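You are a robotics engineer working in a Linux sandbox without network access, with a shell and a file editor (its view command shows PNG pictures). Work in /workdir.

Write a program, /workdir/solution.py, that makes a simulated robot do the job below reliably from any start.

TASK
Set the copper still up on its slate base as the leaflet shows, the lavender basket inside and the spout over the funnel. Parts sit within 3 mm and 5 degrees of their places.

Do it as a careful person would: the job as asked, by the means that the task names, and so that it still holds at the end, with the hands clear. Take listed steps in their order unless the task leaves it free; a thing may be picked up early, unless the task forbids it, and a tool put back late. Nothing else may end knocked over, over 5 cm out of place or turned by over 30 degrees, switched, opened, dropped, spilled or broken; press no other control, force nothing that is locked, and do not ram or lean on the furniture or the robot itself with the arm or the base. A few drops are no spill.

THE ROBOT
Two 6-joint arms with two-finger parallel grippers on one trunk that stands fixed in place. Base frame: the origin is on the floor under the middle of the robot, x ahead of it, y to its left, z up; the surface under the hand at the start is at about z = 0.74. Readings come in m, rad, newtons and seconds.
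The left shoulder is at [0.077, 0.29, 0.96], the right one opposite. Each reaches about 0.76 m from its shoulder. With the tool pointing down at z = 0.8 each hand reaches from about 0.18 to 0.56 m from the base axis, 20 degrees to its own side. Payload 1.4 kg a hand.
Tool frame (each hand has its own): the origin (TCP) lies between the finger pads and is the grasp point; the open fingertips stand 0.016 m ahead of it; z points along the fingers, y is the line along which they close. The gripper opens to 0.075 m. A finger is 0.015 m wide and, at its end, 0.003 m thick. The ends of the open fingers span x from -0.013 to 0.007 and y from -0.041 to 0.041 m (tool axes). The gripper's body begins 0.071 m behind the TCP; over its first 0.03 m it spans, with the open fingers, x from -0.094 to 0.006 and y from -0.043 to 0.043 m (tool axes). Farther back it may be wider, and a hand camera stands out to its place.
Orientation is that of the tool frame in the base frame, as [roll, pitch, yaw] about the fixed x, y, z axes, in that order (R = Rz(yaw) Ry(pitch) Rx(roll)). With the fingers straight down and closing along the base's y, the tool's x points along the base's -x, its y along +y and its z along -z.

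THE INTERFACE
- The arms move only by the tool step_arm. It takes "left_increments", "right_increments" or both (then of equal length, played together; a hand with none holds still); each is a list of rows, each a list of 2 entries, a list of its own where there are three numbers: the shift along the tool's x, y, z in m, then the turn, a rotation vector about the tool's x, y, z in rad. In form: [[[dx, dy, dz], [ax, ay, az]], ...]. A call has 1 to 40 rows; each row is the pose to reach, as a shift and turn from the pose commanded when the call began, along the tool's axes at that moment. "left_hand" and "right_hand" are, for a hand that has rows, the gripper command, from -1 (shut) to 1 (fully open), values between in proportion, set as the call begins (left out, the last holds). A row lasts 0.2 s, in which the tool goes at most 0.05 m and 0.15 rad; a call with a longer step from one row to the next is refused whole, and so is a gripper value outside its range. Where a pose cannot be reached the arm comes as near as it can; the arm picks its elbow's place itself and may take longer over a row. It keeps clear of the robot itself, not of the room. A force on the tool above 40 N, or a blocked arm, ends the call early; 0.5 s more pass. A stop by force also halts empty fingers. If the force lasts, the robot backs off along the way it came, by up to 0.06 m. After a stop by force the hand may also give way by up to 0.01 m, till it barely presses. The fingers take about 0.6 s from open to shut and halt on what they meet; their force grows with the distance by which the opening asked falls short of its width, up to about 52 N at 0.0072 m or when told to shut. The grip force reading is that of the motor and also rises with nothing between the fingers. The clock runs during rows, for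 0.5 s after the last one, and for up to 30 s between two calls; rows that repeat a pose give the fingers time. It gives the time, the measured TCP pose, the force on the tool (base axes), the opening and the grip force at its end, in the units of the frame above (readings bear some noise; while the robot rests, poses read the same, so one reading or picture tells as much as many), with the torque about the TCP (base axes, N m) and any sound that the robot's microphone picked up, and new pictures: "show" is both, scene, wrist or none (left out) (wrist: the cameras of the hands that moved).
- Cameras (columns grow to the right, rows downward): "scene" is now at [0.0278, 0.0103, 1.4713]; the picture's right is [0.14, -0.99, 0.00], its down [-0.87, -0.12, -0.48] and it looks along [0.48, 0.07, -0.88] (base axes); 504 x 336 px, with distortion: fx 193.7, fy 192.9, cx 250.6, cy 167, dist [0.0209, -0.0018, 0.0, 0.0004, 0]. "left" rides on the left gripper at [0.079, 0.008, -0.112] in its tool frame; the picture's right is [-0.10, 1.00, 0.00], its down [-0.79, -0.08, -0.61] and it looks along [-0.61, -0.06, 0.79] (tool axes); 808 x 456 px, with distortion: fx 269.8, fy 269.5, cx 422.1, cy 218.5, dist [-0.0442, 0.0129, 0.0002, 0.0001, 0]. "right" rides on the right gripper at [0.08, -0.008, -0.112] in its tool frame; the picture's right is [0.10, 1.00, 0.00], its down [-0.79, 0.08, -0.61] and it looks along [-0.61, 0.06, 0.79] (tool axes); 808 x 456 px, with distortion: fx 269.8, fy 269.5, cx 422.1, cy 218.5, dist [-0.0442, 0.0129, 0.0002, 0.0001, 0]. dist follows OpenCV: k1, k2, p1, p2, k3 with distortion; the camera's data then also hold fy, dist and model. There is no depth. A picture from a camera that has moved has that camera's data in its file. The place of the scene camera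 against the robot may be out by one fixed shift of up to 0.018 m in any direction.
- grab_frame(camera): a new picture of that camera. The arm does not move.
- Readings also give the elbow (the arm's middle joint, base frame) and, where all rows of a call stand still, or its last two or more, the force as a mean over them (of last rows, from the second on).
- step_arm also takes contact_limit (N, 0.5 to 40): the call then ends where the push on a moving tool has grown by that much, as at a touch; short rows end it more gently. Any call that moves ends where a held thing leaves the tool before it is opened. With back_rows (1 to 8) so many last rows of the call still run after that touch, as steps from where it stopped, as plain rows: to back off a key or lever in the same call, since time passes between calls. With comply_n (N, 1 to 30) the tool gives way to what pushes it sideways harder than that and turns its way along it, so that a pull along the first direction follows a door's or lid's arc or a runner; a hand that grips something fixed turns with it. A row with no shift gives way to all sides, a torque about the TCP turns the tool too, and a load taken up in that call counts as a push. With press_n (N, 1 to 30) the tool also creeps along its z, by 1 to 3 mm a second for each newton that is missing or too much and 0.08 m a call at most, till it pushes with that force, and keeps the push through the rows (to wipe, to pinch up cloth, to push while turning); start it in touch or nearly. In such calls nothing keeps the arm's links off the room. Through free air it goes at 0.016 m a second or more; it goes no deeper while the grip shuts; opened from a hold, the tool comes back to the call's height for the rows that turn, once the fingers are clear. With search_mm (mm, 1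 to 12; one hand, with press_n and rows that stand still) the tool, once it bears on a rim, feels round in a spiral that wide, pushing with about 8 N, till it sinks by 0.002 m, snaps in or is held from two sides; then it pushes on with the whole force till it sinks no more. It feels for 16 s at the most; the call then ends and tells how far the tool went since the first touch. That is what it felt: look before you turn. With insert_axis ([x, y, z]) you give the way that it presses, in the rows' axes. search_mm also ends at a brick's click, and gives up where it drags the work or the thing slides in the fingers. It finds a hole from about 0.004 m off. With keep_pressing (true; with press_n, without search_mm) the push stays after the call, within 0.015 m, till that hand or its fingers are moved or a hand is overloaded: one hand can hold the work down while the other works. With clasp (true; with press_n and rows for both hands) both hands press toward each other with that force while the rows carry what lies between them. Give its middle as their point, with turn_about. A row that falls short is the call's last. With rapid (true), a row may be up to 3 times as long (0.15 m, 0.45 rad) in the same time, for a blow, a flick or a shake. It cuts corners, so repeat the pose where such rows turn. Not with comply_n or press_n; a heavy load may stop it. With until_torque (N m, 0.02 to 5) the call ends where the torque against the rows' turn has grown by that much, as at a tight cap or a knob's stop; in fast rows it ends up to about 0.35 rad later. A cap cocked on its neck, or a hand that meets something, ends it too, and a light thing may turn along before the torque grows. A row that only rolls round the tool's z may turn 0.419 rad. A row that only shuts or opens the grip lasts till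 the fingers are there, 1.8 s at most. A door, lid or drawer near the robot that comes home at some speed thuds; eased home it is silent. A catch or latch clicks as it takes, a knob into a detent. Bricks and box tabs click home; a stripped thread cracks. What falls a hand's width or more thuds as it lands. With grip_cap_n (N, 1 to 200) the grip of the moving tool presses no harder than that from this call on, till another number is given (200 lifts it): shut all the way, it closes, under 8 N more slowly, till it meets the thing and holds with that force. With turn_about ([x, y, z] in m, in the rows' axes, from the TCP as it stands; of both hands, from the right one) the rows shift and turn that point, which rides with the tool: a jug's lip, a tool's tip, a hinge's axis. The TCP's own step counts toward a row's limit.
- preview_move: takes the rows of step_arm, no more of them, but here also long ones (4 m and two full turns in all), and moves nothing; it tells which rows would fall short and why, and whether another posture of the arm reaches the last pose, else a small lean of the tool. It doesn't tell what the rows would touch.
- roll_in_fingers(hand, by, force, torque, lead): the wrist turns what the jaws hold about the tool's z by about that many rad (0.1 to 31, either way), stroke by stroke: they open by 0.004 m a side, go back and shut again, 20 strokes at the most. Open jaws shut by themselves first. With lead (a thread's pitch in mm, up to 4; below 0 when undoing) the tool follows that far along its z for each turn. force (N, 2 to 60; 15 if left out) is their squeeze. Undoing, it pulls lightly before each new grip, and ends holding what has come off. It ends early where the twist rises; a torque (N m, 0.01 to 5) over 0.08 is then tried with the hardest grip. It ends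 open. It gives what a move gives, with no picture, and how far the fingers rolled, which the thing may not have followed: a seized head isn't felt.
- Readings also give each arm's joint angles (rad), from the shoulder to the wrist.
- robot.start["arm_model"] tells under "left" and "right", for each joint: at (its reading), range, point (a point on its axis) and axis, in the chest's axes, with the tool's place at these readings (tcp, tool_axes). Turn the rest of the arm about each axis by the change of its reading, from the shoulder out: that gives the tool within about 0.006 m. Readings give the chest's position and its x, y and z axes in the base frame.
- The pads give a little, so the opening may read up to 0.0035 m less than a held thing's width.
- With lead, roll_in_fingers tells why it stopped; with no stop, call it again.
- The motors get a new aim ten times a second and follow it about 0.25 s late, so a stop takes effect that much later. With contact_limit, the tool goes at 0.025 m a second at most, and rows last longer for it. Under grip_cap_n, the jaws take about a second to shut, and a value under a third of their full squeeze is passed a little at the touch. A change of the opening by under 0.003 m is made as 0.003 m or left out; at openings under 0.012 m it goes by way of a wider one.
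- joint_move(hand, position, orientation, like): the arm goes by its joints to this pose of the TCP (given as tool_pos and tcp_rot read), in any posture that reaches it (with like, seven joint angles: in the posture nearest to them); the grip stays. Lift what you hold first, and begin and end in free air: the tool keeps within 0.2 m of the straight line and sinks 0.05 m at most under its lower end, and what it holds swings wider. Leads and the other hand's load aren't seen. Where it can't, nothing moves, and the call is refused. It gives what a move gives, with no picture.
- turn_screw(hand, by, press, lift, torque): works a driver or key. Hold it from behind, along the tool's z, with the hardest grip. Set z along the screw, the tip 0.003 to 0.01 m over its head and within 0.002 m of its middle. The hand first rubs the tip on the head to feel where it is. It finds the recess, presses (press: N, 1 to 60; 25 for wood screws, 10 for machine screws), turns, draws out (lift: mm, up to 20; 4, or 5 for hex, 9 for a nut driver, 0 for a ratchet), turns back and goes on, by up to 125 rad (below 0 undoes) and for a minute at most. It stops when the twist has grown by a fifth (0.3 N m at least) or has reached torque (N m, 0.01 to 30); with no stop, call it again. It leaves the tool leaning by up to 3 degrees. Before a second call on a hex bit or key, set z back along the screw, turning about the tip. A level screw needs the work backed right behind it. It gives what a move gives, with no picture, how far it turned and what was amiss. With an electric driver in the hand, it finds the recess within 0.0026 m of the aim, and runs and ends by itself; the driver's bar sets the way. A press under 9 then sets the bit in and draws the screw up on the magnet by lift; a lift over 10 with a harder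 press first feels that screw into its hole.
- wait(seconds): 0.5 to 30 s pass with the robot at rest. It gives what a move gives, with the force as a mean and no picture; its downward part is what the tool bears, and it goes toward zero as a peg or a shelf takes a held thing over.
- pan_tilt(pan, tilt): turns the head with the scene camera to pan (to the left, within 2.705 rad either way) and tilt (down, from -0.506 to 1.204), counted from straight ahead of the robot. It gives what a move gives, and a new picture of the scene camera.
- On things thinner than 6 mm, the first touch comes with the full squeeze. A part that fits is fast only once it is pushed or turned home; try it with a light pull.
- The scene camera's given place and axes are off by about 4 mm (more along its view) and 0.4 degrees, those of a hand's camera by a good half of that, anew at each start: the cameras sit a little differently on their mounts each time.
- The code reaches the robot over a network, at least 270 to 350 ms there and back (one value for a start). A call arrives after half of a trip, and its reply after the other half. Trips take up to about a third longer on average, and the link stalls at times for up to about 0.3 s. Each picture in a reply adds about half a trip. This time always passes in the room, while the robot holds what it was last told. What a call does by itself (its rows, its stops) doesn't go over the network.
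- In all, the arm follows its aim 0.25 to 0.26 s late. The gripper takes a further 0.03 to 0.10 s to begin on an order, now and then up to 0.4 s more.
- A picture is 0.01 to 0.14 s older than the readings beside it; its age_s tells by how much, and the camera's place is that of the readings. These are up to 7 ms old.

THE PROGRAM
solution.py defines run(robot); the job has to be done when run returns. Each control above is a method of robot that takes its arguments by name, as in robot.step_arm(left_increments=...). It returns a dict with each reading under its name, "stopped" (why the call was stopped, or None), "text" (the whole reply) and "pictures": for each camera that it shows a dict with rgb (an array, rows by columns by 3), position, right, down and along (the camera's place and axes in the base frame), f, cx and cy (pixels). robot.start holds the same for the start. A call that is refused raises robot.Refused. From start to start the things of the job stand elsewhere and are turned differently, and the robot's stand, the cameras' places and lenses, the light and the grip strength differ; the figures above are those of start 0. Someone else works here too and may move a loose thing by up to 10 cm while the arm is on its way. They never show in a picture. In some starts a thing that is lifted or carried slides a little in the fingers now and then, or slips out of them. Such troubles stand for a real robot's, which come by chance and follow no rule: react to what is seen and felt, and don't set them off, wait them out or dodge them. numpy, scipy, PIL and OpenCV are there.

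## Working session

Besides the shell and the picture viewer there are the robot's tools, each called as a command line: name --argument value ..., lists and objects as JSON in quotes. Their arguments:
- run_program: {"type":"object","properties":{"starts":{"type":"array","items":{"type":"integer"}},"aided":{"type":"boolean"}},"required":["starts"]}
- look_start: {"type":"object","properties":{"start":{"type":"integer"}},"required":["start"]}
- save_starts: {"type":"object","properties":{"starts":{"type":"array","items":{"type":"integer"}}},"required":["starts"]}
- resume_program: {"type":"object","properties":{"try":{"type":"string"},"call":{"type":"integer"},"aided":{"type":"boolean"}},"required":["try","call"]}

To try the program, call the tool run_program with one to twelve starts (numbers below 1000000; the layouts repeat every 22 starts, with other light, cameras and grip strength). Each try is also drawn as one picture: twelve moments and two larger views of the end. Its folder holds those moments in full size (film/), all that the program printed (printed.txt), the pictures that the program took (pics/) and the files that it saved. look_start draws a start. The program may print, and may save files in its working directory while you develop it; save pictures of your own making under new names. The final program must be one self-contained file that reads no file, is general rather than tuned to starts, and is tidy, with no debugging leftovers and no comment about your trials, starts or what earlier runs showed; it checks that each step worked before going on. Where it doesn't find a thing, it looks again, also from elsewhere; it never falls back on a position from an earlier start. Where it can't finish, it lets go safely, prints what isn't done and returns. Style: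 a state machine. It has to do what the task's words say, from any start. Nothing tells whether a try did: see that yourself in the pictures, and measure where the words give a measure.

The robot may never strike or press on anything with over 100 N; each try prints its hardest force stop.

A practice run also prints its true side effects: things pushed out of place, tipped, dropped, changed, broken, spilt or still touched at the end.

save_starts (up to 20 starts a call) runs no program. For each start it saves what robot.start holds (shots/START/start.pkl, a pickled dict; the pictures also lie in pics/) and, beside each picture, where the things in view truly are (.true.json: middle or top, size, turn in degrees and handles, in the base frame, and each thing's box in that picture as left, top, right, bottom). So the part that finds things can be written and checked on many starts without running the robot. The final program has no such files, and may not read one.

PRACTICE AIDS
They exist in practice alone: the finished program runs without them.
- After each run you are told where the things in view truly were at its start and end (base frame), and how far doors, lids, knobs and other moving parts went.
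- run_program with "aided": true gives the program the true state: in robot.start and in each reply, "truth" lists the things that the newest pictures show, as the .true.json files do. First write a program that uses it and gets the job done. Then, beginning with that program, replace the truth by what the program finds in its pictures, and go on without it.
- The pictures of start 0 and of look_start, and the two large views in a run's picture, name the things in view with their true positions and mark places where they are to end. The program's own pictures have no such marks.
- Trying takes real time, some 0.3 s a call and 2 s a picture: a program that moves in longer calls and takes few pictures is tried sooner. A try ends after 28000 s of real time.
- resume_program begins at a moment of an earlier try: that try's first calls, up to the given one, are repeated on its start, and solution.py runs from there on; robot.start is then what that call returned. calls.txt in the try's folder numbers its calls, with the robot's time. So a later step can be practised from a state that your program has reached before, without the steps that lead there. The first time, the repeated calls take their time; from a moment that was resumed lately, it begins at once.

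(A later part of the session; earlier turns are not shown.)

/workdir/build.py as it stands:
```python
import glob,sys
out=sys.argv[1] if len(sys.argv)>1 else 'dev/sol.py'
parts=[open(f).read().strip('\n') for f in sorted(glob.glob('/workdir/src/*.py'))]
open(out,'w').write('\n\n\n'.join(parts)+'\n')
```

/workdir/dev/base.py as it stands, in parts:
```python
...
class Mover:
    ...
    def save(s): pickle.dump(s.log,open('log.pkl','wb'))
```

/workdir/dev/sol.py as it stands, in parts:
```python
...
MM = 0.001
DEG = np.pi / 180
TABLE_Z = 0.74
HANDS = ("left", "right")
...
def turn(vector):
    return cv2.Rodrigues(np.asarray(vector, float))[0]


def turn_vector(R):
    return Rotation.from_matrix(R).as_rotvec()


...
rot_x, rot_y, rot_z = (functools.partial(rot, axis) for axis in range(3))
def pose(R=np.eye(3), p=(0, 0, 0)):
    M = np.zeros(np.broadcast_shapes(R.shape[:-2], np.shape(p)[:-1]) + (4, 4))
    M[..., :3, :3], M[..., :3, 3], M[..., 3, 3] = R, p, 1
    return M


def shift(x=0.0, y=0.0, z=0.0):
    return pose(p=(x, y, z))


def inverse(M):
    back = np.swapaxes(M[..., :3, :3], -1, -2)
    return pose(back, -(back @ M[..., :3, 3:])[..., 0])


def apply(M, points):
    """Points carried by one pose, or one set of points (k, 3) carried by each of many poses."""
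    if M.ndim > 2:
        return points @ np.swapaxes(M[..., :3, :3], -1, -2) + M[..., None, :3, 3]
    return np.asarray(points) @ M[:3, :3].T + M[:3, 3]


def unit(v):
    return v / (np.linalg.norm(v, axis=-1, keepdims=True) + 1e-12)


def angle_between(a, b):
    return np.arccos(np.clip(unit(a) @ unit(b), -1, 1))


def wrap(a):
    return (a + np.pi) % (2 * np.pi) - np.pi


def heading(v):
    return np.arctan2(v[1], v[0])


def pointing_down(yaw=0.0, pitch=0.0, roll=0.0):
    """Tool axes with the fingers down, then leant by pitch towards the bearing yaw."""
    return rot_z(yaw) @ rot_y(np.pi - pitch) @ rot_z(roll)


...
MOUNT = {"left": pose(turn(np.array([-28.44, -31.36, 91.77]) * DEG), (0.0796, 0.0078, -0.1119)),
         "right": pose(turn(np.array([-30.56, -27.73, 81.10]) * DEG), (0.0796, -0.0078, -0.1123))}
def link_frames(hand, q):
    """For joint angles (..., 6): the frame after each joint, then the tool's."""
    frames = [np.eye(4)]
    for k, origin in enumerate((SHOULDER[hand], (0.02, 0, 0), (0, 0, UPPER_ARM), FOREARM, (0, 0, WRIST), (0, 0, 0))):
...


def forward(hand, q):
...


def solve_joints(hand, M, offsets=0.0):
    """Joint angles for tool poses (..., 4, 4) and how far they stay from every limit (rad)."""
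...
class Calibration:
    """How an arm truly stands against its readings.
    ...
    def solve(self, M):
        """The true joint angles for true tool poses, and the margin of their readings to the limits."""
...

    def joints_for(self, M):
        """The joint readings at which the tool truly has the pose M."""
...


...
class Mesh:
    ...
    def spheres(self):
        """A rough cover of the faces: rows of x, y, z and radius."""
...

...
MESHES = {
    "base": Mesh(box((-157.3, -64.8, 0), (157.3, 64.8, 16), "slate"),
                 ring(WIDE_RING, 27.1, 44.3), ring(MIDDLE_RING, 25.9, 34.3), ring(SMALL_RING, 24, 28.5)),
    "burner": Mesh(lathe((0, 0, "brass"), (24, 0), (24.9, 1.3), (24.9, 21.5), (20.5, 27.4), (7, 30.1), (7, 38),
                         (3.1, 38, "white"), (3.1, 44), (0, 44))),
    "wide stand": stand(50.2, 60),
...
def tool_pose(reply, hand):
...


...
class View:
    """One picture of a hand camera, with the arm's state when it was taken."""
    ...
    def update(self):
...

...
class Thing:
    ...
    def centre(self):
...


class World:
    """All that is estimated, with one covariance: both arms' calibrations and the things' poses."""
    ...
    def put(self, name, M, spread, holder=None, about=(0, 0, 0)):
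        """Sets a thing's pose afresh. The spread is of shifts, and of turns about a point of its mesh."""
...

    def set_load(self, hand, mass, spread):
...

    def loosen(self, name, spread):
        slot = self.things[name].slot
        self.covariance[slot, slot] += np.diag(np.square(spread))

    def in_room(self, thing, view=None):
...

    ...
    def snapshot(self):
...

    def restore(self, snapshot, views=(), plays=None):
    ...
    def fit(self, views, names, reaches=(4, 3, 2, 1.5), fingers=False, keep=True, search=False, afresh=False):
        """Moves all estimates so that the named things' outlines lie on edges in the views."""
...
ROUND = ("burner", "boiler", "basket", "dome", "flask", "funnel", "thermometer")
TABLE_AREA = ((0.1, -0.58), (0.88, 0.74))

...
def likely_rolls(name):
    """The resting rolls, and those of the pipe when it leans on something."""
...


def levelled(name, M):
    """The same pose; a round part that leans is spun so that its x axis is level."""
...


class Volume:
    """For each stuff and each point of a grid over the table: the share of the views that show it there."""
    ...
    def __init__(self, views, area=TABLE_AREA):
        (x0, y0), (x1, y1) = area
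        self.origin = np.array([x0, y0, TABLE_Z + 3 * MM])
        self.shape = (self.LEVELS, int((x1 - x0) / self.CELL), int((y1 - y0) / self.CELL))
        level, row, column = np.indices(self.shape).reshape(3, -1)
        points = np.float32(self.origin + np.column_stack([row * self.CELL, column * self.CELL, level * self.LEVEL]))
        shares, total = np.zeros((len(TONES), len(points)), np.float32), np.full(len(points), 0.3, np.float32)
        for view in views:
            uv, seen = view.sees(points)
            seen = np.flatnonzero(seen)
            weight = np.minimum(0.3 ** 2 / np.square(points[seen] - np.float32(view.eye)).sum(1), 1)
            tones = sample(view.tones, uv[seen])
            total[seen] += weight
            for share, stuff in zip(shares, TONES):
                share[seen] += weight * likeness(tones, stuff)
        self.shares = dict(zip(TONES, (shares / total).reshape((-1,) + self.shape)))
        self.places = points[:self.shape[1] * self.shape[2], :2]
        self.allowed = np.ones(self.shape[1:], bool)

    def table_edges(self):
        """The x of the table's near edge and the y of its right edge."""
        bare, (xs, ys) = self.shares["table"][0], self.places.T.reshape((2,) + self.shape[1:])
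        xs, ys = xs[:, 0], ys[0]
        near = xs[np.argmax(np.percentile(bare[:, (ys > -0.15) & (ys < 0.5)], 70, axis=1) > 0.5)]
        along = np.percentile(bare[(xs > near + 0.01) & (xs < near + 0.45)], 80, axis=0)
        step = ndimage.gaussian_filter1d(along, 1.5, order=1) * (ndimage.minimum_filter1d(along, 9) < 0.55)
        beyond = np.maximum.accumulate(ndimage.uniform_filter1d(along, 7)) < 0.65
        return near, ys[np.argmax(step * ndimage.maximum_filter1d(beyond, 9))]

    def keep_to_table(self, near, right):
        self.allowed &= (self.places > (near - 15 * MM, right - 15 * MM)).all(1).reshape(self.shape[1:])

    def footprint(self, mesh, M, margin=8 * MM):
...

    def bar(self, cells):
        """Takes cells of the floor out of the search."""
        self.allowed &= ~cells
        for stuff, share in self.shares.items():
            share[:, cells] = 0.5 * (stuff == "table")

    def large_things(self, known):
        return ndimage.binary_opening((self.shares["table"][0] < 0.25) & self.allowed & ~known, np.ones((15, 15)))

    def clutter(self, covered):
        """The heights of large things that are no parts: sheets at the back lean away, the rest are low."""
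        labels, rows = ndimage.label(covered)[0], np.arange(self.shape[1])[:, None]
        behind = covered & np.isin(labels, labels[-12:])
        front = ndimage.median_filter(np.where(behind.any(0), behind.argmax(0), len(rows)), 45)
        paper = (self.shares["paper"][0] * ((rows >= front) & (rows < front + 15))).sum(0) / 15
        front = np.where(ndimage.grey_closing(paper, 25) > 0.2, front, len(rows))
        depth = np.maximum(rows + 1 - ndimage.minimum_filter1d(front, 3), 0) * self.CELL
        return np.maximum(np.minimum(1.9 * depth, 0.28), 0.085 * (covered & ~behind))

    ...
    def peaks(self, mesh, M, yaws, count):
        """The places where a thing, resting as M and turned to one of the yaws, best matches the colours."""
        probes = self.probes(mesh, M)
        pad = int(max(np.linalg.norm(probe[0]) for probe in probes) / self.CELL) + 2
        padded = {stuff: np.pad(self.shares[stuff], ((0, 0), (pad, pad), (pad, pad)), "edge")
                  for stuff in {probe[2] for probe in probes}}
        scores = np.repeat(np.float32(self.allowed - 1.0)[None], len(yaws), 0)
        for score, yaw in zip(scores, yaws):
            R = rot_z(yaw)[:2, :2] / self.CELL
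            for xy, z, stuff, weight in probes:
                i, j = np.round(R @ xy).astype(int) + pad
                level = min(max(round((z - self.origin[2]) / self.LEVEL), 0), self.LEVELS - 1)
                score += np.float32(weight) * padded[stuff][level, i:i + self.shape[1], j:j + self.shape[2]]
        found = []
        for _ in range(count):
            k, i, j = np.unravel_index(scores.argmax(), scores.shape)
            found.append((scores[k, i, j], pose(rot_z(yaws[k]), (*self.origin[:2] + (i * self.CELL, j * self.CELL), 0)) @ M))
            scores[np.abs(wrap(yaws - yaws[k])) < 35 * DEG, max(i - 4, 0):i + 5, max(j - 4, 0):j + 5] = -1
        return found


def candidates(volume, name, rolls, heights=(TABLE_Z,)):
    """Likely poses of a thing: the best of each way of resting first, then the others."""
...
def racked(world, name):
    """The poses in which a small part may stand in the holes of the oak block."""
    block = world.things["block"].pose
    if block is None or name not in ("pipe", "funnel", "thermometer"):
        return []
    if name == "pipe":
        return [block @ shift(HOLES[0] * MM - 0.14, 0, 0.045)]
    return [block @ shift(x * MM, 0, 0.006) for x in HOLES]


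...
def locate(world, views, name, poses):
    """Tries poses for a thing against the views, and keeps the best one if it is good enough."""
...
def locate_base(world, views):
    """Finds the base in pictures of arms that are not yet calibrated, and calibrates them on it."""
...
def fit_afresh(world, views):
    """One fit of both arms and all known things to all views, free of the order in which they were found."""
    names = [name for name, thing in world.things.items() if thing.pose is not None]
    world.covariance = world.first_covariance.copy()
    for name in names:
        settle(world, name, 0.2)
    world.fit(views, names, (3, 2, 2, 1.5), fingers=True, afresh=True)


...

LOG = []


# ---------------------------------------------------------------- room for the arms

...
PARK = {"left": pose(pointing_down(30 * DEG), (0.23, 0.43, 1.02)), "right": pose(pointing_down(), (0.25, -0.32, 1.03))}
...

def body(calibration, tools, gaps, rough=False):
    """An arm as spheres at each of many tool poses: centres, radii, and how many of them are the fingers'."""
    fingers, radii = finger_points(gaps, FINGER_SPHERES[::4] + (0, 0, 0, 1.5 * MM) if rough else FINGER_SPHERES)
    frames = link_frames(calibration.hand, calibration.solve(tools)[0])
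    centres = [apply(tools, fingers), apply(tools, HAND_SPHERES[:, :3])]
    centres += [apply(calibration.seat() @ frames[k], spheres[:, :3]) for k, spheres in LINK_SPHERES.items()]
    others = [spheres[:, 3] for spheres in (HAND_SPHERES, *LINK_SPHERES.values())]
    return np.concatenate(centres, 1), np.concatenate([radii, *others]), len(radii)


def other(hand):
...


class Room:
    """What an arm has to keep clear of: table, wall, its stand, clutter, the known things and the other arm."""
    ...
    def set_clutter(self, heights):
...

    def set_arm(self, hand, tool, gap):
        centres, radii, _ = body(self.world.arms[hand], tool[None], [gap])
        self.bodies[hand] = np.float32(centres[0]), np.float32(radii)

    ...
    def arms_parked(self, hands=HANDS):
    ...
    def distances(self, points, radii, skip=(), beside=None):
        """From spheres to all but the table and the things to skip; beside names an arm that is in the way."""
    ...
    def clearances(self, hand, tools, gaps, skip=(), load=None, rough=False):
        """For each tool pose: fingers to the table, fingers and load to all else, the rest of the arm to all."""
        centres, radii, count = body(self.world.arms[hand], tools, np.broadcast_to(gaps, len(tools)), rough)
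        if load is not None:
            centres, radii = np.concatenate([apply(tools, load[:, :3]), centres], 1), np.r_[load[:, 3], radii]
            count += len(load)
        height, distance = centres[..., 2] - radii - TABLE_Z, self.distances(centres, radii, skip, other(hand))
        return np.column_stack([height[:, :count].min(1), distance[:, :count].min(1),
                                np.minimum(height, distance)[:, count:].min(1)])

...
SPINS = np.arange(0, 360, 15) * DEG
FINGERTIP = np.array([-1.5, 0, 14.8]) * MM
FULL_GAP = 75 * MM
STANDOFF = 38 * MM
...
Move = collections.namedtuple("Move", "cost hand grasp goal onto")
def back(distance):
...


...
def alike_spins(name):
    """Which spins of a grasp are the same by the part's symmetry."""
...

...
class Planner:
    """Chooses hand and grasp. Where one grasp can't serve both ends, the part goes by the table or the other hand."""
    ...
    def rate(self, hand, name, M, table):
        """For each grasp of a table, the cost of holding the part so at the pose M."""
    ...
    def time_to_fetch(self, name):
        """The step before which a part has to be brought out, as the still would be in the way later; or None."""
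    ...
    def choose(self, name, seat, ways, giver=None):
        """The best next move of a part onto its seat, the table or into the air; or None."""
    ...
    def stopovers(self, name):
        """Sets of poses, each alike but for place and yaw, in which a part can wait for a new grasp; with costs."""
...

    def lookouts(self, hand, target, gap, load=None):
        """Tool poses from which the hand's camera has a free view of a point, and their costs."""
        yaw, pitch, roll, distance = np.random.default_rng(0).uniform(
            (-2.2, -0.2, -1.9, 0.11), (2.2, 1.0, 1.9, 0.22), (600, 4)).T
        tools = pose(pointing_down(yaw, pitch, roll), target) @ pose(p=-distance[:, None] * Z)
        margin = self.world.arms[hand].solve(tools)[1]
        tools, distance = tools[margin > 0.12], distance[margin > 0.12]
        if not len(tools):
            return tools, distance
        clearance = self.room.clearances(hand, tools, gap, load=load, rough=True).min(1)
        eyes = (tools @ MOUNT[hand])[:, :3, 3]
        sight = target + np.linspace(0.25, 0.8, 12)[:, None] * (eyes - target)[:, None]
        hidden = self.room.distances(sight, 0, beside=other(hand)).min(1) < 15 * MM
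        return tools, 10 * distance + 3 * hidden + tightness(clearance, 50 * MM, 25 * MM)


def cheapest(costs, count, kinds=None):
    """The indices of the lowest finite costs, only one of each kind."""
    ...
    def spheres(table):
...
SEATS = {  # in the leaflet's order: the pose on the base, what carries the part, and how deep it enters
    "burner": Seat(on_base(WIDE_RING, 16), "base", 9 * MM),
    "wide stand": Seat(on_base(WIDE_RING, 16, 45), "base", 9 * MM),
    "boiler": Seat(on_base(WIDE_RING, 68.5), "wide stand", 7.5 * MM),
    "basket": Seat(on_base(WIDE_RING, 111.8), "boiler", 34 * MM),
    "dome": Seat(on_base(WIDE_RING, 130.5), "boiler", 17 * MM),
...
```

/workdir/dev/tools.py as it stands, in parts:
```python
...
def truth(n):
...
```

```bash
cd /workdir && python - <<'E'
p='src/50_find.py'; s=open(p).read()
s=s.replace('''        self.allowed = np.ones(self.shape[1:], bool)
''','''        self.bare, self.paper = self.shares["table"][0].copy(), self.shares["paper"][0].copy()
        self.on_table = np.ones(self.shape[1:], bool)
        self.barred = ~self.on_table
''')
s=s.replace('''bare, (xs, ys) = self.shares["table"][0], self.places''','''bare, (xs, ys) = self.bare, self.places''')
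s=s.replace("        self.allowed &= (self.places >","        self.on_table = (self.places >")
s=s.replace("        self.allowed &= ~cells\n","        self.barred |= cells\n")
s=s.replace('''    def large_things(self, known):
        return ndimage.binary_opening((self.shares["table"][0] < 0.25) & self.allowed & ~known, np.ones((15, 15)))
''','''    def large_things(self, world):
        """The cells under large things other than the known ones."""
        covered = (self.bare < 0.25) & self.on_table
        for thing in world.things.values():
            if thing.pose is not None:
                covered &= ~self.footprint(thing.mesh, thing.pose, (20 if thing.name in SMALL else 8) * MM)
        return ndimage.binary_opening(covered, np.ones((15, 15)))
''')
s=s.replace('''(self.shares["paper"][0] * ((rows''','''(self.paper * ((rows''')
s=s.replace("np.float32(self.allowed - 1.0)","np.float32((self.on_table & ~self.barred) - 1.0)")
s=s.replace('''TABLE_AREA =''','''LARGE = ("block", "boiler", "pot", "dome", "wide stand", "tall stand", "burner", "basket", "flask")
SMALL = ("pipe", "thermometer", "funnel")
TABLE_AREA =''')
s=s.replace('''name not in ("pipe", "funnel", "thermometer"):''','''name not in SMALL:''')
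import re
s=re.sub(r"\n *LOG\.append.*","",s).replace("\n\n\nLOG = []","")
open(p,'w').write(s)

p='src/60_room.py'; s=open(p).read()
s=s.replace('''    def set_arm(self, hand, tool, gap):
        centres, radii, _ = body(self.world.arms[hand], tool[None], [gap])
''','''    def set_arm(self, hand, tool, gap, load=None):
        centres, radii, _ = body(self.world.arms[hand], tool[None], [gap], load)
''')
s=s.replace('''def body(calibration, tools, gaps, rough=False):
    """An arm as spheres at each of many tool poses: centres, radii, and how many of them are the fingers'."""
''','''def body(calibration, tools, gaps, load=None, rough=False):
    """An arm as spheres at each of many tool poses: centres, radii, and how many are of the fingers and the load."""
''')
s=s.replace('''    frames = link_frames(calibration.hand, calibration.solve(tools)[0])
''','''    if load is not None:
        fingers = np.concatenate([fingers, np.broadcast_to(load[:, :3], (len(tools), len(load), 3))], 1)
        radii = np.r_[radii, load[:, 3]]
    frames = link_frames(calibration.hand, calibration.solve(tools)[0])
''')
s=s.replace('''np.broadcast_to(gaps, len(tools)), rough)
        if load is not None:
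            centres, radii = np.concatenate([apply(tools, load[:, :3]), centres], 1), np.r_[load[:, 3], radii]
            count += len(load)
''','''np.broadcast_to(gaps, len(tools)), load, rough)
''')
open(p,'w').write(s)

p='src/40_vision.py'; s=open(p).read()
s=s.replace('''    def loosen(self, name, spread):
        slot = self.things[name].slot
        self.covariance[slot, slot] += np.diag(np.square(spread))
''','''    def age(self):
        """Lets all estimates grow a little less sure."""
        drift = [0.015 * Calibration.SPREAD] * 2 + [np.repeat([0.12 * MM, 0.04 * DEG], 3)] * len(self.things)
        self.covariance += np.diag(np.concatenate(drift) ** 2)

    def known(self):
        return [name for name, thing in self.things.items() if thing.pose is not None]
''')
open(p,'w').write(s)
p='src/50_find.py'; s=open(p).read()
s=s.replace('''    names = [name for name, thing in world.things.items() if thing.pose is not None]
    world.covariance''','''    names = world.known()
    world.covariance''')
open(p,'w').write(s)

p='src/65_plan.py'; s=open(p).read()
s=s.replace('''    def lookouts(''','''    def outlet(self, hand, name, grasp, goal, onto):
        """Where a held part can go with the grasp as it now is: its goal, a like seat, else the table; or None."""
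        options = [(onto, goal[None], 0.0)]
        if onto == "seat":
            options.append((onto, goal @ pose(rot_z(SPINS[alike_spins(name)[0]])), 3.0))
        for way, poses, costs in itertools.chain(options, (entry for entry in self.stopovers(name) if entry[0] == "table")):
            costs = costs + self.rate(hand, name, poses, np.repeat(grasp[None], len(poses)))
            if np.isfinite(costs).any():
                return Move(costs.min(), hand, grasp, poses[costs.argmin()], way)
        return None

    def lookouts(''')
open(p,'w').write(s)
E
cat > src/70_motion.py <<'E'
# ---------------------------------------------------------------- moving an arm

class Trouble(Exception):
    """A step did not go as planned."""


class Arm:
    """Drives one arm by true tool poses, and makes up for the lag of its soft joints."""

    LONGEST_STEP, WIDEST_TURN, MOST_ROWS = 0.04, 0.12, 40
    MOST_LAG = 0.07

    def __init__(self, robot, room, hand):
        self.robot, self.room, self.world, self.hand = robot, room, room.world, hand
        self.calibration = self.world.arms[hand]
        self.command = tool_pose(robot.start, hand)
        self.read(robot.start)

    def read(self, reply):
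        self.q = solve_joints(self.hand, tool_pose(reply, self.hand))[0]
        self.gap = reply[self.hand + "_finger_gap"]
        self.picture = reply["pictures"].get(self.hand)
        self.refresh()

    def refresh(self):
        self.tool = self.calibration.frames(self.q, self.calibration.play)[-1]
        self.world.tools[self.hand] = self.tool
        self.room.set_arm(self.hand, self.tool, self.gap, self.load())

    def held(self):
        return next((thing for thing in self.world.things.values() if thing.holder == self.hand), None)

    def load(self):
        thing = self.held()
        if thing is None:
            return None
        return np.column_stack([apply(thing.pose, thing.mesh.spheres[:, :3]), thing.mesh.spheres[:, 3]])

    def view(self):
        return View(self.calibration, self.picture, self.gap)

    def send(self, poses, picture=False, gap=None):
        """Plays commanded poses, one to a row."""
        options = {} if gap is None else {self.hand + "_hand": float(np.clip(2 * gap / FULL_GAP - 1, -1, 1))}
        for first in range(0, len(poses), self.MOST_ROWS):
            part = poses[first:first + self.MOST_ROWS]
            rows = [[M[:3, 3].tolist(), turn_vector(M[:3, :3]).tolist()] for M in inverse(self.command) @ part]
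            if picture and first + len(part) == len(poses):
                options["show"] = "wrist"
            try:
                reply = self.robot.step_arm(**{self.hand + "_increments": rows}, **options)
            except self.robot.Refused as refusal:
                raise Trouble(f"a move was refused: {refusal}") from None
            self.read(reply)
            self.command = tool_pose(reply, self.hand) if reply["stopped"] else part[-1]
            if reply["stopped"]:
                raise Trouble(f"the {self.hand} arm was stopped: {reply['stopped']}")

    def play(self, joints, steps, rest, **options):
        """Goes through commanded joint angles, at most a step's length in each row, and rests there."""
        joints = np.vstack([solve_joints(self.hand, self.command)[0], joints])
        fine = np.arange(4 * len(joints) - 3) / 4
        joints, steps = interpolate(fine, np.arange(len(joints)), joints), np.repeat(steps * np.ones(len(joints) - 1), 4)
        poses = forward(self.hand, joints)
        moves = inverse(poses[:-1]) @ poses[1:]
        rows = np.maximum(np.linalg.norm(moves[:, :3, 3], axis=1) / steps,
                          np.linalg.norm(turn_vector(moves[:, :3, :3]), axis=1) / self.WIDEST_TURN)
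        clock = np.r_[0, np.cumsum(rows + 1e-9)]
        ticks = np.r_[np.linspace(0, clock[-1], int(clock[-1]) + 2)[1:], [clock[-1]] * rest]
        self.send(forward(self.hand, interpolate(ticks, clock, joints)), **options)

    def follow(self, tools, steps, keep=1.0, rest=1, **options):
        """Goes through true tool poses. The present lag behind the command is added, by the end only a share of it."""
        lag = np.clip(solve_joints(self.hand, self.command)[0] - self.q, -self.MOST_LAG, self.MOST_LAG)
        share = np.linspace(1, keep, len(tools) + 1)[1:, None]
        self.play([self.calibration.joints_for(M) for M in tools] + share * lag, steps, rest, **options)

    def line(self, goal, step=10 * MM, start=None, **options):
        """Goes straight to a tool pose; by way of a start, if one is given."""
        first = self.tool if start is None else start
        way, swing = goal[:3, 3] - first[:3, 3], turn_vector(goal[:3, :3] @ first[:3, :3].T)
        shares = np.linspace(0, 1, int(np.linalg.norm(way) / 0.01) + 2)[start is None:]
        self.follow([pose(turn(s * swing) @ first[:3, :3], first[:3, 3] + s * way) for s in shares], step, **options)

    def miss(self, goal, point=np.zeros(3)):
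        """How far a point of the tool frame is from where it would be at a pose."""
        return apply(self.tool, point) - apply(goal, point)

    def home_in(self, goal, tolerance, point=np.zeros(3), tries=4):
        for _ in range(tries):
            swing = np.linalg.norm(turn_vector(goal[:3, :3] @ self.tool[:3, :3].T))
            if max(np.linalg.norm(self.miss(goal, point)), 0.05 * swing) < tolerance:
                break
            self.line(goal)

    def travel(self, goal, gap=None, skip=(), picture=False):
        """Goes to a tool pose on a path that is clear of all known things."""
        path = self.room.path(self.hand, self.tool, goal, max(self.gap, gap or 0), self.load(), skip)
        if path is None:
            raise Trouble(f"the {self.hand} arm finds no free way")
        tools, clearance = path
        steps = np.clip(0.9 * ndimage.minimum_filter1d(clearance, 3), 12 * MM, self.LONGEST_STEP)
        self.follow(tools[1:], steps[1:], keep=0.0 if self.held() is None else 0.5, rest=2, gap=gap, picture=picture)

    def swing(self, goal, picture=False):
        """Goes by the joints to a pose of the readings, high above the table."""
        self.play([solve_joints(self.hand, goal)[0]], self.LONGEST_STEP, 2, picture=picture)

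    def grip(self, gap):
        self.send(self.command[None], gap=gap)

    def relax(self):
        """Takes the command back to where the arm is, so that it presses on nothing."""
        self.play([self.q], self.LONGEST_STEP, 0)

    def park(self):
        if np.linalg.norm(self.miss(PARK[self.hand])) > 0.02:
            self.travel(PARK[self.hand])


def interpolate(at, places, rows):
    return np.column_stack([np.interp(at, places, column) for column in np.transpose(rows)])
E
cat > src/80_job.py <<'E'
# ---------------------------------------------------------------- the job

SURVEY = {  # x, y, z of the tool, then yaw, pitch and roll in degrees
    "left": ((0.25, 0.45, 1.0, 10, 0, 5), (0.33, 0.28, 0.94, 15, -15, -5), (0.26, 0.04, 0.96, 35, -10, 30),
             (0.33, 0.08, 0.99, -30, 0, 0), (0.5, 0.07, 0.98, -25, 50, 100), (0.48, 0.22, 0.96, 50, 15, 65),
             (0.47, 0.31, 0.96, -75, -5, 40), (0.47, 0.45, 0.96, 20, 12, 0)),
    "right": ((0.28, -0.32, 1.0, 0, 0, 0), (0.29, -0.24, 0.95, 80, 20, 80), (0.33, -0.18, 0.93, -40, -25, -25),
              (0.26, -0.08, 0.97, 45, -5, 40), (0.47, -0.06, 0.94, 15, 10, 15), (0.46, -0.12, 0.95, 45, 55, -95),
              (0.44, -0.28, 0.95, 85, -15, -25), (0.53, -0.31, 0.94, -10, 10, -30))}
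ANY_WAY, ASIDE = ("seat", "table", "air"), ("table",)


class Job:
    """The state machine. Each state is a method that gives the next one."""

    MOST_SETBACKS = 8
    NEAR_ENOUGH, TRUE_ENOUGH = 2.4 * MM, 3.5 * DEG

    def __init__(self, robot):
        self.world = World()
        self.things = self.world.things
        self.room = Room(self.world)
        self.planner = Planner(self.world, self.room)
        self.arms = {hand: Arm(robot, self.room, hand) for hand in HANDS}
        self.agenda = [(name, ANY_WAY) for name in SEATS]
        self.setbacks = collections.Counter()
        self.missing = {}
        self.move = self.giver = None

    def run(self):
        state = self.survey
        while state is not None:
            state = self.enter(state)

    def enter(self, state):
        try:
            return state()
        except Trouble as trouble:
            print(f"{self.name}: {trouble}")
            self.setbacks[self.name] += 1
            return self.recover if self.setbacks[self.name] <= self.MOST_SETBACKS else self.give_up

    @property
    def name(self):
        return self.agenda[0][0] if self.agenda else "the still"

    @property
    def part(self):
        return self.things[self.name]

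    @property
    def arm(self):
        return self.arms[self.move.hand]

    # ------------------------------------------------------------ seeing

    def observe(self, arm):
        """Fits an arm's new picture, and notes the things that are not where they were thought to be."""
        world, view = self.world, arm.view()
        world.age()
        names, before = world.known(), world.snapshot()
        world.fit([view], names, fingers=arm.held() is None, search=True)
        doubtful = [name for name in names if self.things[name].holder in (None, arm.hand) and misfits(world, view, name)]
        if doubtful:
            world.restore(before, [view])
            world.fit([view], [name for name in names if name not in doubtful], fingers=arm.held() is None, search=True)
        for name in doubtful:
            if not refit(world, view, name):
                self.missing[name] = world.in_room(self.things[name])[:3, 3]
        arm.calibration.play = view.play.copy()
        for each in self.arms.values():
            each.refresh()
        return view

    def look_at(self, target, earlier=()):
        """Takes a picture of a place, from another side than the earlier views."""
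        options = []
        for arm in self.arms.values():
            if arm.hand != self.giver:
                with self.room.arms_parked([other(arm.hand)] if self.giver is None else []):
                    tools, costs = self.planner.lookouts(arm.hand, target, arm.gap, arm.load())
                sights = unit((tools @ MOUNT[arm.hand])[:, :3, 3] - target)
                costs = costs + 3 * np.linalg.norm(tools[:, :3, 3] - arm.tool[:3, 3], axis=1) + 3 * (arm.held() is not None)
                for view in earlier:
                    costs += 5 * np.exp(-np.square(angle_between(sights, view.eye - target) / 0.5))
                options += [(costs[k], arm, tools[k]) for k in cheapest(costs, 1)]
        if not options:
            raise Trouble("there is no free view")
        _, arm, tool = min(options, key=lambda option: option[0])
        if other(arm.hand) != self.giver:
            self.arms[other(arm.hand)].park()
        arm.travel(tool, picture=True)
        return self.observe(arm)

    def find(self, name, volume, views, rolls, heights=(TABLE_Z,)):
        poses = itertools.chain(racked(self.world, name), candidates(volume, name, rolls, heights))
        if locate(self.world, views, name, poses):
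            self.missing.pop(name, None)
            return True
        return False

    def seek(self, name):
        """Looks for a thing round its last place, then all over the table."""
        thing, views, last = self.things[name], [], self.missing[name]
        thing.pose = thing.holder = None
        spots = [last[:2]] * 3 + [(x, y) for y in (-0.3, -0.05, 0.2, 0.42) for x in (0.33, 0.52)]
        for count, spot in enumerate(spots, 1):
            views.append(self.look_at(np.r_[spot, TABLE_Z + 0.02], views))
            if count in (2, 3, len(spots)):
                volume = Volume(views, TABLE_AREA if count > 3 else (last[:2] - 0.18, last[:2] + 0.18))
                volume.keep_to_table(self.room.near_edge, self.room.right_edge)
                for known in set(self.world.known()) & set(LARGE) - {"block"}:
                    volume.bar(volume.footprint(MESHES[known], self.world.in_room(self.things[known]), 0))
                if self.find(name, volume, views, likely_rolls(name), (TABLE_Z, TABLE_Z + 16 * MM)):
                    return
        raise Trouble(f"the {name} is nowhere to be seen")

    # ------------------------------------------------------------ places

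    def place(self, name):
        return self.things["base"].pose @ SEATS[name].pose

    def mouth(self, name):
        """The middle of a part's upper opening."""
        return apply(self.things[name].pose, MESHES[name].corners[:, 2].max() * Z)

    def seat_for(self, goal):
        """The part's place, shifted to suit what carries it, and with the goal's turn if that is free."""
        ideal, support = self.place(self.name), SEATS[self.name].support
        R = ideal[:3, :3] @ rot_z(nearest_like_spin(self.name, heading(goal[:3, 0]) - heading(ideal[:3, 0])))
        if support == "base":
            return pose(R, ideal[:3, 3])
        mouth = self.mouth(support)
        if self.name == "pipe":
            far = self.mouth("pot")
            R = rot_z(heading(far - mouth))
            return pose(R, (*((mouth + far) / 2 - 0.07 * R[:, 0])[:2], ideal[2, 3]))
        way = (ideal[:3, 3] - mouth)[:2]
        return pose(R, (*mouth[:2] + way * min(1, 0.6 * MM / (np.linalg.norm(way) + 1e-9)), ideal[2, 3]))

    def sits_right(self, name):
        thing = self.things[name]
        if thing.pose is None or thing.holder is not None or name in self.missing:
            return False
        off = inverse(self.place(name)) @ thing.pose
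        yaw = heading(off[:3, 0])
        angle = max(angle_between(off[:3, 2], Z), abs(wrap(yaw - nearest_like_spin(name, yaw))))
        middle = thing.mesh.centre * (name == "pipe", 0, 1)
        return np.linalg.norm(apply(off, middle) - middle) < self.NEAR_ENOUGH and angle < self.TRUE_ENOUGH

    def headroom(self, M, least):
        """The rise, from a least one on, at which the part at a pose is free of all around it."""
        for rise in least + np.arange(0, 60, 5) * MM:
            points = apply(shift(z=rise) @ M, self.part.mesh.spheres[:, :3])
            if self.room.distances(points, 0, [self.name]).min() > 11 * MM:
                return rise
        return least

    def farthest_back(self, arm, tool, gap):
        """The pose straight back from a grasp that gives the best overview, if the arm can get there."""
        stops = tool @ pose(p=-np.arange(STANDOFF, 0.12, 0.012)[:, None] * Z)
        free = self.room.clearances(arm.hand, stops, gap, [self.name])[:, 1:].min(1) > 8 * MM
        free &= arm.calibration.solve(stops)[1] > 0.06
        return stops[max(np.cumprod(free).sum() - 1, 0)]

    # ------------------------------------------------------------ states

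    def survey(self):
        """Pictures the table from both hands, calibrates the arms and finds everything."""
        views = []
        for arm in self.arms.values():
            arm.swing(PARK[arm.hand])
        for aside in (0.0, 0.03):
            for arm in self.arms.values():
                for x, y, z, *angles in SURVEY[arm.hand]:
                    arm.swing(pose(pointing_down(*np.radians(angles)), (x - aside, y + aside, z + aside)), picture=True)
                    views.append(arm.view())
                arm.swing(PARK[arm.hand])
            if locate_base(self.world, views):
                break
        else:
            print("The slate base is nowhere to be seen.")
            return self.give_up
        fit_afresh(self.world, views)
        volume = Volume(views)
        self.room.near_edge, self.room.right_edge = volume.table_edges()
        volume.keep_to_table(self.room.near_edge, self.room.right_edge)
        volume.bar(volume.footprint(MESHES["base"], self.things["base"].pose))
        for name in LARGE + SMALL:
            if name == SMALL[0]:
                volume.bar(ndimage.binary_dilation(volume.large_things(self.world), iterations=2))
            rolls = likely_rolls(name) if name in SMALL else [0.0]
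            if not self.find(name, volume, views, rolls):
                self.missing[name] = apply(next(candidates(volume, name, rolls)), MESHES[name].centre)
            elif name not in ("block", "pipe"):
                volume.bar(volume.footprint(MESHES[name], self.things[name].pose))
        fit_afresh(self.world, views)
        self.room.set_clutter(volume.clutter(volume.large_things(self.world)))
        for arm in self.arms.values():
            arm.refresh()
        self.floor = volume
        return self.take_stock

    def take_stock(self):
        """Finds what the survey missed, and notes the parts that have to be brought out before the still is built."""
        while self.missing:
            self.seek(next(iter(self.missing)))
            self.room.set_clutter(self.floor.clutter(self.floor.large_things(self.world)))
        self.floor = None
        for name in SEATS:
            self.things[name].pose = levelled(name, self.things[name].pose)
            step = self.planner.time_to_fetch(name)
            if step is not None:
                self.agenda.insert(self.agenda.index((step, ANY_WAY)), (name, ASIDE))
        return self.plan

    def plan(self):
        while self.missing:
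            self.seek(next(iter(self.missing)))
        if not self.agenda:
            return self.finish
        self.part.pose = levelled(self.name, self.part.pose)
        ways = self.agenda[0][1] if self.giver is None else ANY_WAY[:2]
        self.move = self.planner.choose(self.name, self.place(self.name), ways, self.giver)
        if self.move is not None:
            return self.approach
        if ways == ASIDE:
            self.agenda.pop(0)
            return self.plan
        self.look_at(self.part.centre())
        raise Trouble("no grasp is within reach")

    def approach(self):
        """Comes up to the part in two stages, with a picture at each."""
        arm, grasp, planned = self.arm, self.move.grasp, self.part.pose
        if self.giver is None:
            self.arms[other(arm.hand)].park()
        arm.travel(self.farthest_back(arm, planned @ grasp["tool"], grasp["gap"]), grasp["gap"], picture=True)
        for near in (False, True):
            if near:
                arm.line(self.part.pose @ grasp["tool"] @ back(STANDOFF), 18 * MM, keep=0.0, rest=2, picture=True)
            view = self.observe(arm)
            corners = self.part.mesh.corners
            moved = np.linalg.norm(apply(self.part.pose, corners) - apply(planned, corners), axis=1).max()
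            if self.missing or moved > 7 * MM:
                raise Trouble("things are not as they were")
        return self.grasp

    def grasp(self):
        arm, grasp = self.arm, self.move.grasp
        goal = self.part.pose @ grasp["tool"]
        arm.line(goal, start=goal @ back(STANDOFF - 6 * MM))
        arm.home_in(goal, 1.0 * MM, FINGERTIP, 2)
        if np.linalg.norm(arm.miss(goal, FINGERTIP)) > 3.5 * MM:
            raise Trouble("the fingers met something")
        arm.grip(0.0)
        if not self.gripping(grasp["width"]):
            raise Trouble(f"the fingers shut to {arm.gap / MM:.0f} mm")
        M = inverse(arm.tool) @ self.part.pose
        M[1, 3] -= apply(M, grasp["point"])[1]
        self.world.put(self.name, M, np.r_[np.array([1, 0.6, 1]) * MM, np.array([1.5, 2.5, 1.5]) * DEG], arm.hand, grasp["point"])
        self.world.set_load(arm.hand, 0.1, 0.15)
        arm.refresh()
        return self.lift

    def gripping(self, width):
        return max(width - 4.5 * MM, 1.5 * MM) < self.arm.gap < width + 3.5 * MM

    def lift(self):
        """Frees the part: from the other hand, or straight up from where it stood."""
        arm = self.arm
        if self.giver is not None:
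            giver, self.giver = self.arms[self.giver], None
            giver.grip(giver.gap + 18 * MM)
            giver.line(giver.tool @ back(STANDOFF))
            giver.park()
        else:
            arm.line(shift(z=self.headroom(self.world.in_room(self.part), 28 * MM)) @ arm.tool)
        return self.carry

    def carry(self):
        """Brings the part over its goal and looks at both."""
        arm = self.arm
        for _ in range(3):
            if not self.gripping(self.move.grasp["width"]):
                raise Trouble("the part has left the fingers")
            grasp = self.move.grasp.copy()
            grasp["tool"] = inverse(self.part.pose)
            move = self.planner.outlet(arm.hand, self.name, grasp, self.move.goal, self.move.onto)
            if move is None:
                raise Trouble("the part can't be set down as it is held")
            self.move = move
            rise = {"seat": self.headroom(move.goal, SEATS[self.name].depth + 12 * MM), "table": 22 * MM, "air": 0}[move.onto]
            arm.travel(shift(z=rise) @ move.goal @ grasp["tool"], picture=True)
            self.observe(arm)
            if self.missing:
                raise Trouble("things are not as they were")
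            slid = self.part.pose @ grasp["tool"]
            if np.linalg.norm(turn_vector(slid[:3, :3])) < 6 * DEG:
                break
        return self.offer if self.move.onto == "air" else self.lower

    def offer(self):
        """Holds the part still for the other hand."""
        self.giver = self.move.hand
        self.world.put(self.name, self.world.in_room(self.part), np.repeat([1.5 * MM, 1 * DEG], 3), about=self.move.grasp["point"])
        self.arm.refresh()
        return self.plan

    def lower(self):
        """Lets the part straight down till it rests."""
        arm, onto_seat = self.arm, self.move.onto == "seat"
        goal = self.seat_for(self.move.goal) if onto_seat else self.move.goal
        tool, foot = goal @ inverse(self.part.pose), self.part.pose[:3, 3]
        start = shift(z=max(arm.miss(tool, foot)[2], 0)) @ tool
        entry = shift(z=(SEATS[self.name].depth if onto_seat else 0) + 5 * MM) @ tool
        arm.line(entry, start=start)
        arm.home_in(entry, (0.6 if onto_seat else 2) * MM, foot)
        arm.line(shift(z=-1.5 * MM) @ tool, 6 * MM)
        for _ in range(2):
            if arm.miss(tool, foot)[2] > 0.7 * MM:
                arm.line(shift(z=-1.5 * MM) @ tool)
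        height = arm.miss(tool, foot)[2]
        if onto_seat and height > 3 * MM:
            raise Trouble(f"it stays {height / MM:.0f} mm above its seat")
        return self.release

    def release(self):
        arm, gap = self.arm, self.move.grasp["gap"]
        arm.relax()
        M = self.world.in_room(self.part)
        arm.grip(gap)
        self.world.set_load(arm.hand, 0.0, 1e-3)
        self.world.put(self.name, M, np.repeat([1.2 * MM, 1.5 * DEG], 3), about=self.part.mesh.centre)
        if self.move.onto == "table":
            self.world.put(self.name, M, np.repeat([3 * MM, 8 * DEG], 3), about=self.part.mesh.centre)
        arm.refresh()
        arm.line(self.farthest_back(arm, arm.tool, gap), 14 * MM, keep=0.0, rest=2, picture=True)
        self.observe(arm)
        return self.check

    def check(self):
        if self.move.onto == "seat" and not self.sits_right(self.name):
            raise Trouble("it does not sit in its place")
        if self.move.onto == "seat" or self.agenda[0][1] == ASIDE:
            self.agenda.pop(0)
        elif self.name not in self.missing:
            self.setbacks[self.name] += 1
        return self.plan

    def recover(self):
        """Gets the hands free and the picture of things right again after a setback."""
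        if self.things["base"].pose is None:
            return self.survey if self.setbacks[self.name] < 2 else self.give_up
        if self.floor is not None:
            return self.take_stock
        arm = self.arm if self.move is not None else None
        if arm is not None and arm.held() is not None:
            if self.gripping(self.move.grasp["width"]):
                arm.relax()
                arm.line(shift(z=self.headroom(self.world.in_room(self.part), 0)) @ arm.tool)
                self.missing.pop(self.name, None)
                while self.missing:
                    self.seek(next(iter(self.missing)))
                return self.carry
            self.missing[self.name] = self.world.in_room(self.part)[:3, 3]
            self.part.pose = self.part.holder = None
            self.world.set_load(arm.hand, 0.0, 1e-3)
        if arm is not None and arm.hand != self.giver:
            arm.relax()
            arm.grip(self.move.grasp["gap"])
            if self.room.clearances(arm.hand, arm.tool[None], arm.gap).min() < 12 * MM:
                arm.line(arm.tool @ back(STANDOFF), rest=2, picture=True)
                self.observe(arm)
        return self.plan

    def finish(self):
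        for arm in self.arms.values():
            arm.park()
        wrong = [name for name in SEATS if not self.sits_right(name)]
        print("Not in place: " + ", ".join(wrong) if wrong else "The still is set up.")

    def give_up(self):
        print("Not done: " + ", ".join(name for name, ways in self.agenda if ways == ANY_WAY))


def misfits(world, view, name):
    share, count = world.support([view], name)
    return count >= 30 and share < 0.45


def refit(world, view, name):
    """Fits a thing again that may have shifted a little, and tells whether that found it."""
    thing, before, play = world.things[name], world.snapshot(), view.play.copy()
    for slack in (1, 2.5):
        world.put(name, thing.pose, slack * np.repeat([2.5 * MM, 5 * DEG], 3), thing.holder, thing.mesh.centre)
        world.fit([view], [name], search=True)
        if world.support([view], name)[0] > 0.65:
            return True
        world.restore(before, [view], [play])
    return False


def nearest_like_spin(name, yaw):
    """Of the turns about its axis that leave a part the same, the nearest to a yaw."""
    period = np.pi / 2 if "stand" in name else 2 * np.pi
    return yaw if name in ROUND else period * np.round(yaw / period)


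def run(robot):
    Job(robot).run()
E
cat > dev/harness.py <<'E'


# ======== dev hooks (not in the final program)
import os, pickle, time, json, sys, traceback
np.set_printoptions(precision=1, suppress=True, linewidth=200)
_NAMES = {'slate still base':'base','spirit burner':'burner','wide iron stand':'wide stand','copper boiler':'boiler','lavender basket':'basket','onion dome':'dome','small glass flask':'flask','enamel funnel':'funnel','tall iron stand':'tall stand','cooling pot':'pot','swan neck pipe':'pipe','thermometer':'thermometer','drilled oak block':'block'}
_CFG = json.load(open('/workdir/tmp/cfg.json'))
class _Robot:
    def __init__(s, r): s.r, s.start, s.Refused, s.n, s.truth, s.last = r, r.start, r.Refused, 0, {}, r.start
    def __getattr__(s, k):
        def call(**kw):
            s.n += 1; rep = getattr(s.r, k)(**kw); s.last = rep
            for t in rep.get('truth', []):
                if t['name'] in _NAMES: s.truth[_NAMES[t['name']]] = dict(t, call=s.n)
            return rep
        return call
_log = None; _R = None; _calls = []; _obs = [0]
def log(*a):
    print(*a, file=_log); _log.flush()
_send = Arm.send
def _send2(self, poses, picture=False, gap=None):
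    q0, c0 = self.q.copy(), solve_joints(self.hand, self.command)[0]
    try: _send(self, poses, picture, gap)
    finally:
        r = _R.last; h = self.hand; t = self.held()
        _calls.append(dict(n=_R.n, h=h, q0=q0, c0=c0, cmd=solve_joints(h, poses)[0], q=self.q.copy(), held=t and t.name, gap=self.gap, force=r[h + '_force'], by=[f.name for f in traceback.extract_stack()[-5:-1]]))
        log('   #%d %s rows %d lag(mrad) %s F %s gap %.1f' % (_R.n, h[0], len(poses), ((solve_joints(h, self.command)[0] - self.q) * 1e3).round().astype(int), np.round(r[h + '_force']).astype(int), self.gap * 1e3))
Arm.send = _send2
_line = Arm.line
def _line2(self, goal, *a, **k):
    _line(self, goal, *a, **k); t = self.held()
    log('      miss', self.miss(goal, FINGERTIP if t is None else t.pose[:3, 3]) * 1e3, '%.1fdeg' % (np.linalg.norm(turn_vector(goal[:3, :3] @ self.tool[:3, :3].T)) / DEG))
Arm.line = _line2
_observe = Job.observe
def _observe2(self, arm):
    before, tools, pic, gap = self.world.snapshot(), dict(self.world.tools), arm.picture, arm.gap
    c0 = {n: self.things[n].centre() for n in self.world.known()}; t0 = time.time()
    v = _observe(self, arm)
    ok, jpg = cv2.imencode('.png', pic['rgb'])
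    pickle.dump(dict(hand=arm.hand, gap=gap, pic=dict(pic, rgb=jpg), before=before, after=self.world.snapshot(), play=v.play, tools=tools, truth={k: t for k, t in _R.truth.items() if t['call'] == _R.n}, name=self.name), open('obs%04d.pkl' % _R.n, 'wb'))
    s = []
    for n in self.world.known():
        sh, c = self.world.support([v], n); d = np.linalg.norm(self.things[n].centre() - c0[n]) * 1e3
        if c >= 15 and (n == self.name or sh < .6 or d > 1): s.append('%s %.2f/%d d%.1f' % (n[:5], sh, c, d))
    log('   OBS #%d' % _R.n, '|'.join(s), 'play', v.play / DEG * 10, 'load %.2f' % arm.calibration.values[22], 'missing', list(self.missing), '%.1fs' % (time.time() - t0))
    return v
Job.observe = _observe2
def _state(job):
    d = {k: v for k, v in job.__dict__.items() if k not in ('world', 'things', 'room', 'planner', 'arms', 'move')}
    return dict(job=d, move=job.move and tuple(job.move), world=job.world.snapshot(), play={h: a.calibration.play for h, a in job.arms.items()}, cmd={h: a.command for h, a in job.arms.items()}, edges=(job.room.near_edge, job.room.right_edge), n=_R.n)
_set_clutter = Room.set_clutter
def _sc(self, H):
    np.save('clutter.npy', H); _set_clutter(self, H)
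Room.set_clutter = _sc
_enter = Job.enter
def _enter2(self, state):
    nm = state.__name__
    if nm not in ('survey', 'take_stock'): pickle.dump(dict(_state(self), state=nm), open('state%04d_%s.pkl' % (_R.n, nm), 'wb'))
    if nm == 'plan' and self.name == _CFG.get('stop'): return None
    m = self.move
    log('%s %s #%d t=%.0f real %.0f' % (nm.upper(), self.name, _R.n, _R.last['time_s'], time.time() - _T0), '' if nm != 'approach' else '%s %s cost %.1f lean %.0f/%.0f' % (m.hand, m.onto, m.cost, angle_between((self.part.pose @ m.grasp['tool'])[:3, 2], -Z) / DEG, angle_between((m.goal @ m.grasp['tool'])[:3, 2], -Z) / DEG))
    if nm == 'check' and self.part.pose is not None and m.onto == 'seat':
        off = inverse(self.place(self.name)) @ self.part.pose; c = self.part.mesh.centre * (self.name == 'pipe', 0, 1)
        log('   SITS', (apply(off, c) - c) * 1e3, 'tilt %.1f yaw %.1f' % (angle_between(off[:3, 2], Z) / DEG, heading(off[:3, 0]) / DEG))
    return _enter(self, state)
Job.enter = _enter2
_print = print
def print(*a, **k):
    if 'file' not in k and _log: _print('!!', *a, file=_log); a = ('#%d' % _R.n,) + tuple(str(x)[:150] for x in a)
    _print(*a, **k)
def run(robot):
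    global _log, _R, _T0
    _log = open('log.txt', 'w'); _R = _Robot(robot); _T0 = time.time(); job = Job(_R); state = job.survey
    if _CFG.get('resume'):
        s = pickle.load(open(_CFG['resume'], 'rb')); job.__dict__.update(s['job']); job.move = s['move'] and Move(*s['move']); job.world.restore(s['world'])
        job.room.near_edge, job.room.right_edge = s['edges']; job.room.set_clutter(np.load(os.path.dirname(_CFG['resume']) + '/clutter.npy')); _R.n = s['n']
        for h, a in job.arms.items(): a.command = s['cmd'][h]; a.calibration.play = s['play'][h]; a.refresh()
        state = getattr(job, s['state'])
    try:
        while state is not None: state = job.enter(state)
    finally:
        pickle.dump(_calls, open('calls.pkl', 'wb')); pickle.dump(dict(_state(job), state='end'), open('end.pkl', 'wb')); log('END real %.0f' % (time.time() - _T0))
E
cat > mk <<'E'
#!/bin/bash
# ./mk ['{"stop":..,"resume":..}']  -> solution.py with dev hooks
cd /workdir; python build.py; cat dev/sol.py dev/harness.py > solution.py; echo "${1:-{\}}" > tmp/cfg.json; python -m py_compile solution.py; cat tmp/cfg.json
E
chmod +x mk; sed -i 's/        self.move = self.giver = None/        self.move = self.giver = self.floor = None/' src/80_job.py; ./mk '{"stop":"basket"}'
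```

```text
{"stop":"basket"}
```

run_program --starts '[9]' --aided true

```text
start 9: the program ran to its end; ended at 201 s after 73 calls; force stops 0; side effects: none; picture: runs/009_start9/film.png
truly, at the start (base frame, m): slate still base middle [0.455, -0.002, 0.753], turned -90.0 degrees; spirit burner middle [0.382, 0.234, 0.762], turned -60.0 degrees; wide iron stand middle [0.369, 0.373, 0.77], turned -176.0 degrees; copper boiler middle [0.535, 0.406, 0.778], turned -71.0 degrees; lavender basket middle [0.571, 0.022, 0.769], turned -11.0 degrees; onion dome middle [0.555, 0.226, 0.781], turned 103.0 degrees; small glass flask middle [0.436, -0.342, 0.768], turned 88.0 degrees; enamel funnel middle [0.61, -0.295, 0.757], turned -85.0 degrees; tall iron stand middle [0.322, -0.331, 0.785], turned -84.0 degrees; cooling pot middle [0.704, -0.256, 0.785], turned 83.0 degrees; swan neck pipe middle [0.535, -0.222, 0.786], turned 180.0 degrees; thermometer middle [0.304, -0.137, 0.749], turned -112.0 degrees; drilled oak block middle [0.468, -0.222, 0.762], turned -180.0 degrees; address label middle [0.36, 0.51, 0.815], turned -90.0 degrees; label feeder middle [0.386, 0.51, 0.777], turned -90.0 degrees
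truly, at the end (base frame, m): slate still base middle [0.455, -0.003, 0.753], turned -90.0 degrees; spirit burner middle [0.454, 0.089, 0.78], turned -76.0 degrees; wide iron stand middle [0.455, 0.089, 0.788], turned 175.0 degrees; copper boiler middle [0.456, 0.088, 0.848], turned -115.0 degrees; lavender basket middle [0.571, 0.022, 0.769], turned -11.0 degrees; onion dome middle [0.555, 0.226, 0.781], turned 103.0 degrees; small glass flask middle [0.436, -0.342, 0.768], turned 88.0 degrees; enamel funnel middle [0.61, -0.295, 0.757], turned -85.0 degrees; tall iron stand middle [0.322, -0.331, 0.785], turned -84.0 degrees; cooling pot middle [0.704, -0.256, 0.785], turned 83.0 degrees; swan neck pipe middle [0.535, -0.222, 0.786], turned 180.0 degrees; thermometer middle [0.304, -0.137, 0.749], turned -112.0 degrees; leaflet middle [0.744, 0.105, 0.873], turned -93.0 degrees; drilled oak block middle [0.468, -0.222, 0.762], turned -180.0 degrees; address label middle [0.36, 0.51, 0.815], turned -90.0 degrees
truly, parts that move: brown carton right bottom flap turns from 90 (shut) to 0 (open) degrees: -0 at the start, -0 to -0 on the way, -0 at the end; brown carton right top flap turns from 90 (shut) to 0 (open) degrees: -0 at the start, -0 to -0 on the way, -0 at the end; brown carton right wall turns from 90 (shut) to 0 (open) degrees: 2 at the start, 2 to 2 on the way, 2 at the end; brown carton back bottom flap turns from 90 (shut) to 0 (open) degrees: 0 at the start, 0 to 0 on the way, 0 at the end; brown carton back top flap turns from 90 (shut) to 0 (open) degrees: 0 at the start, 0 to 0 on the way, 0 at the end
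```

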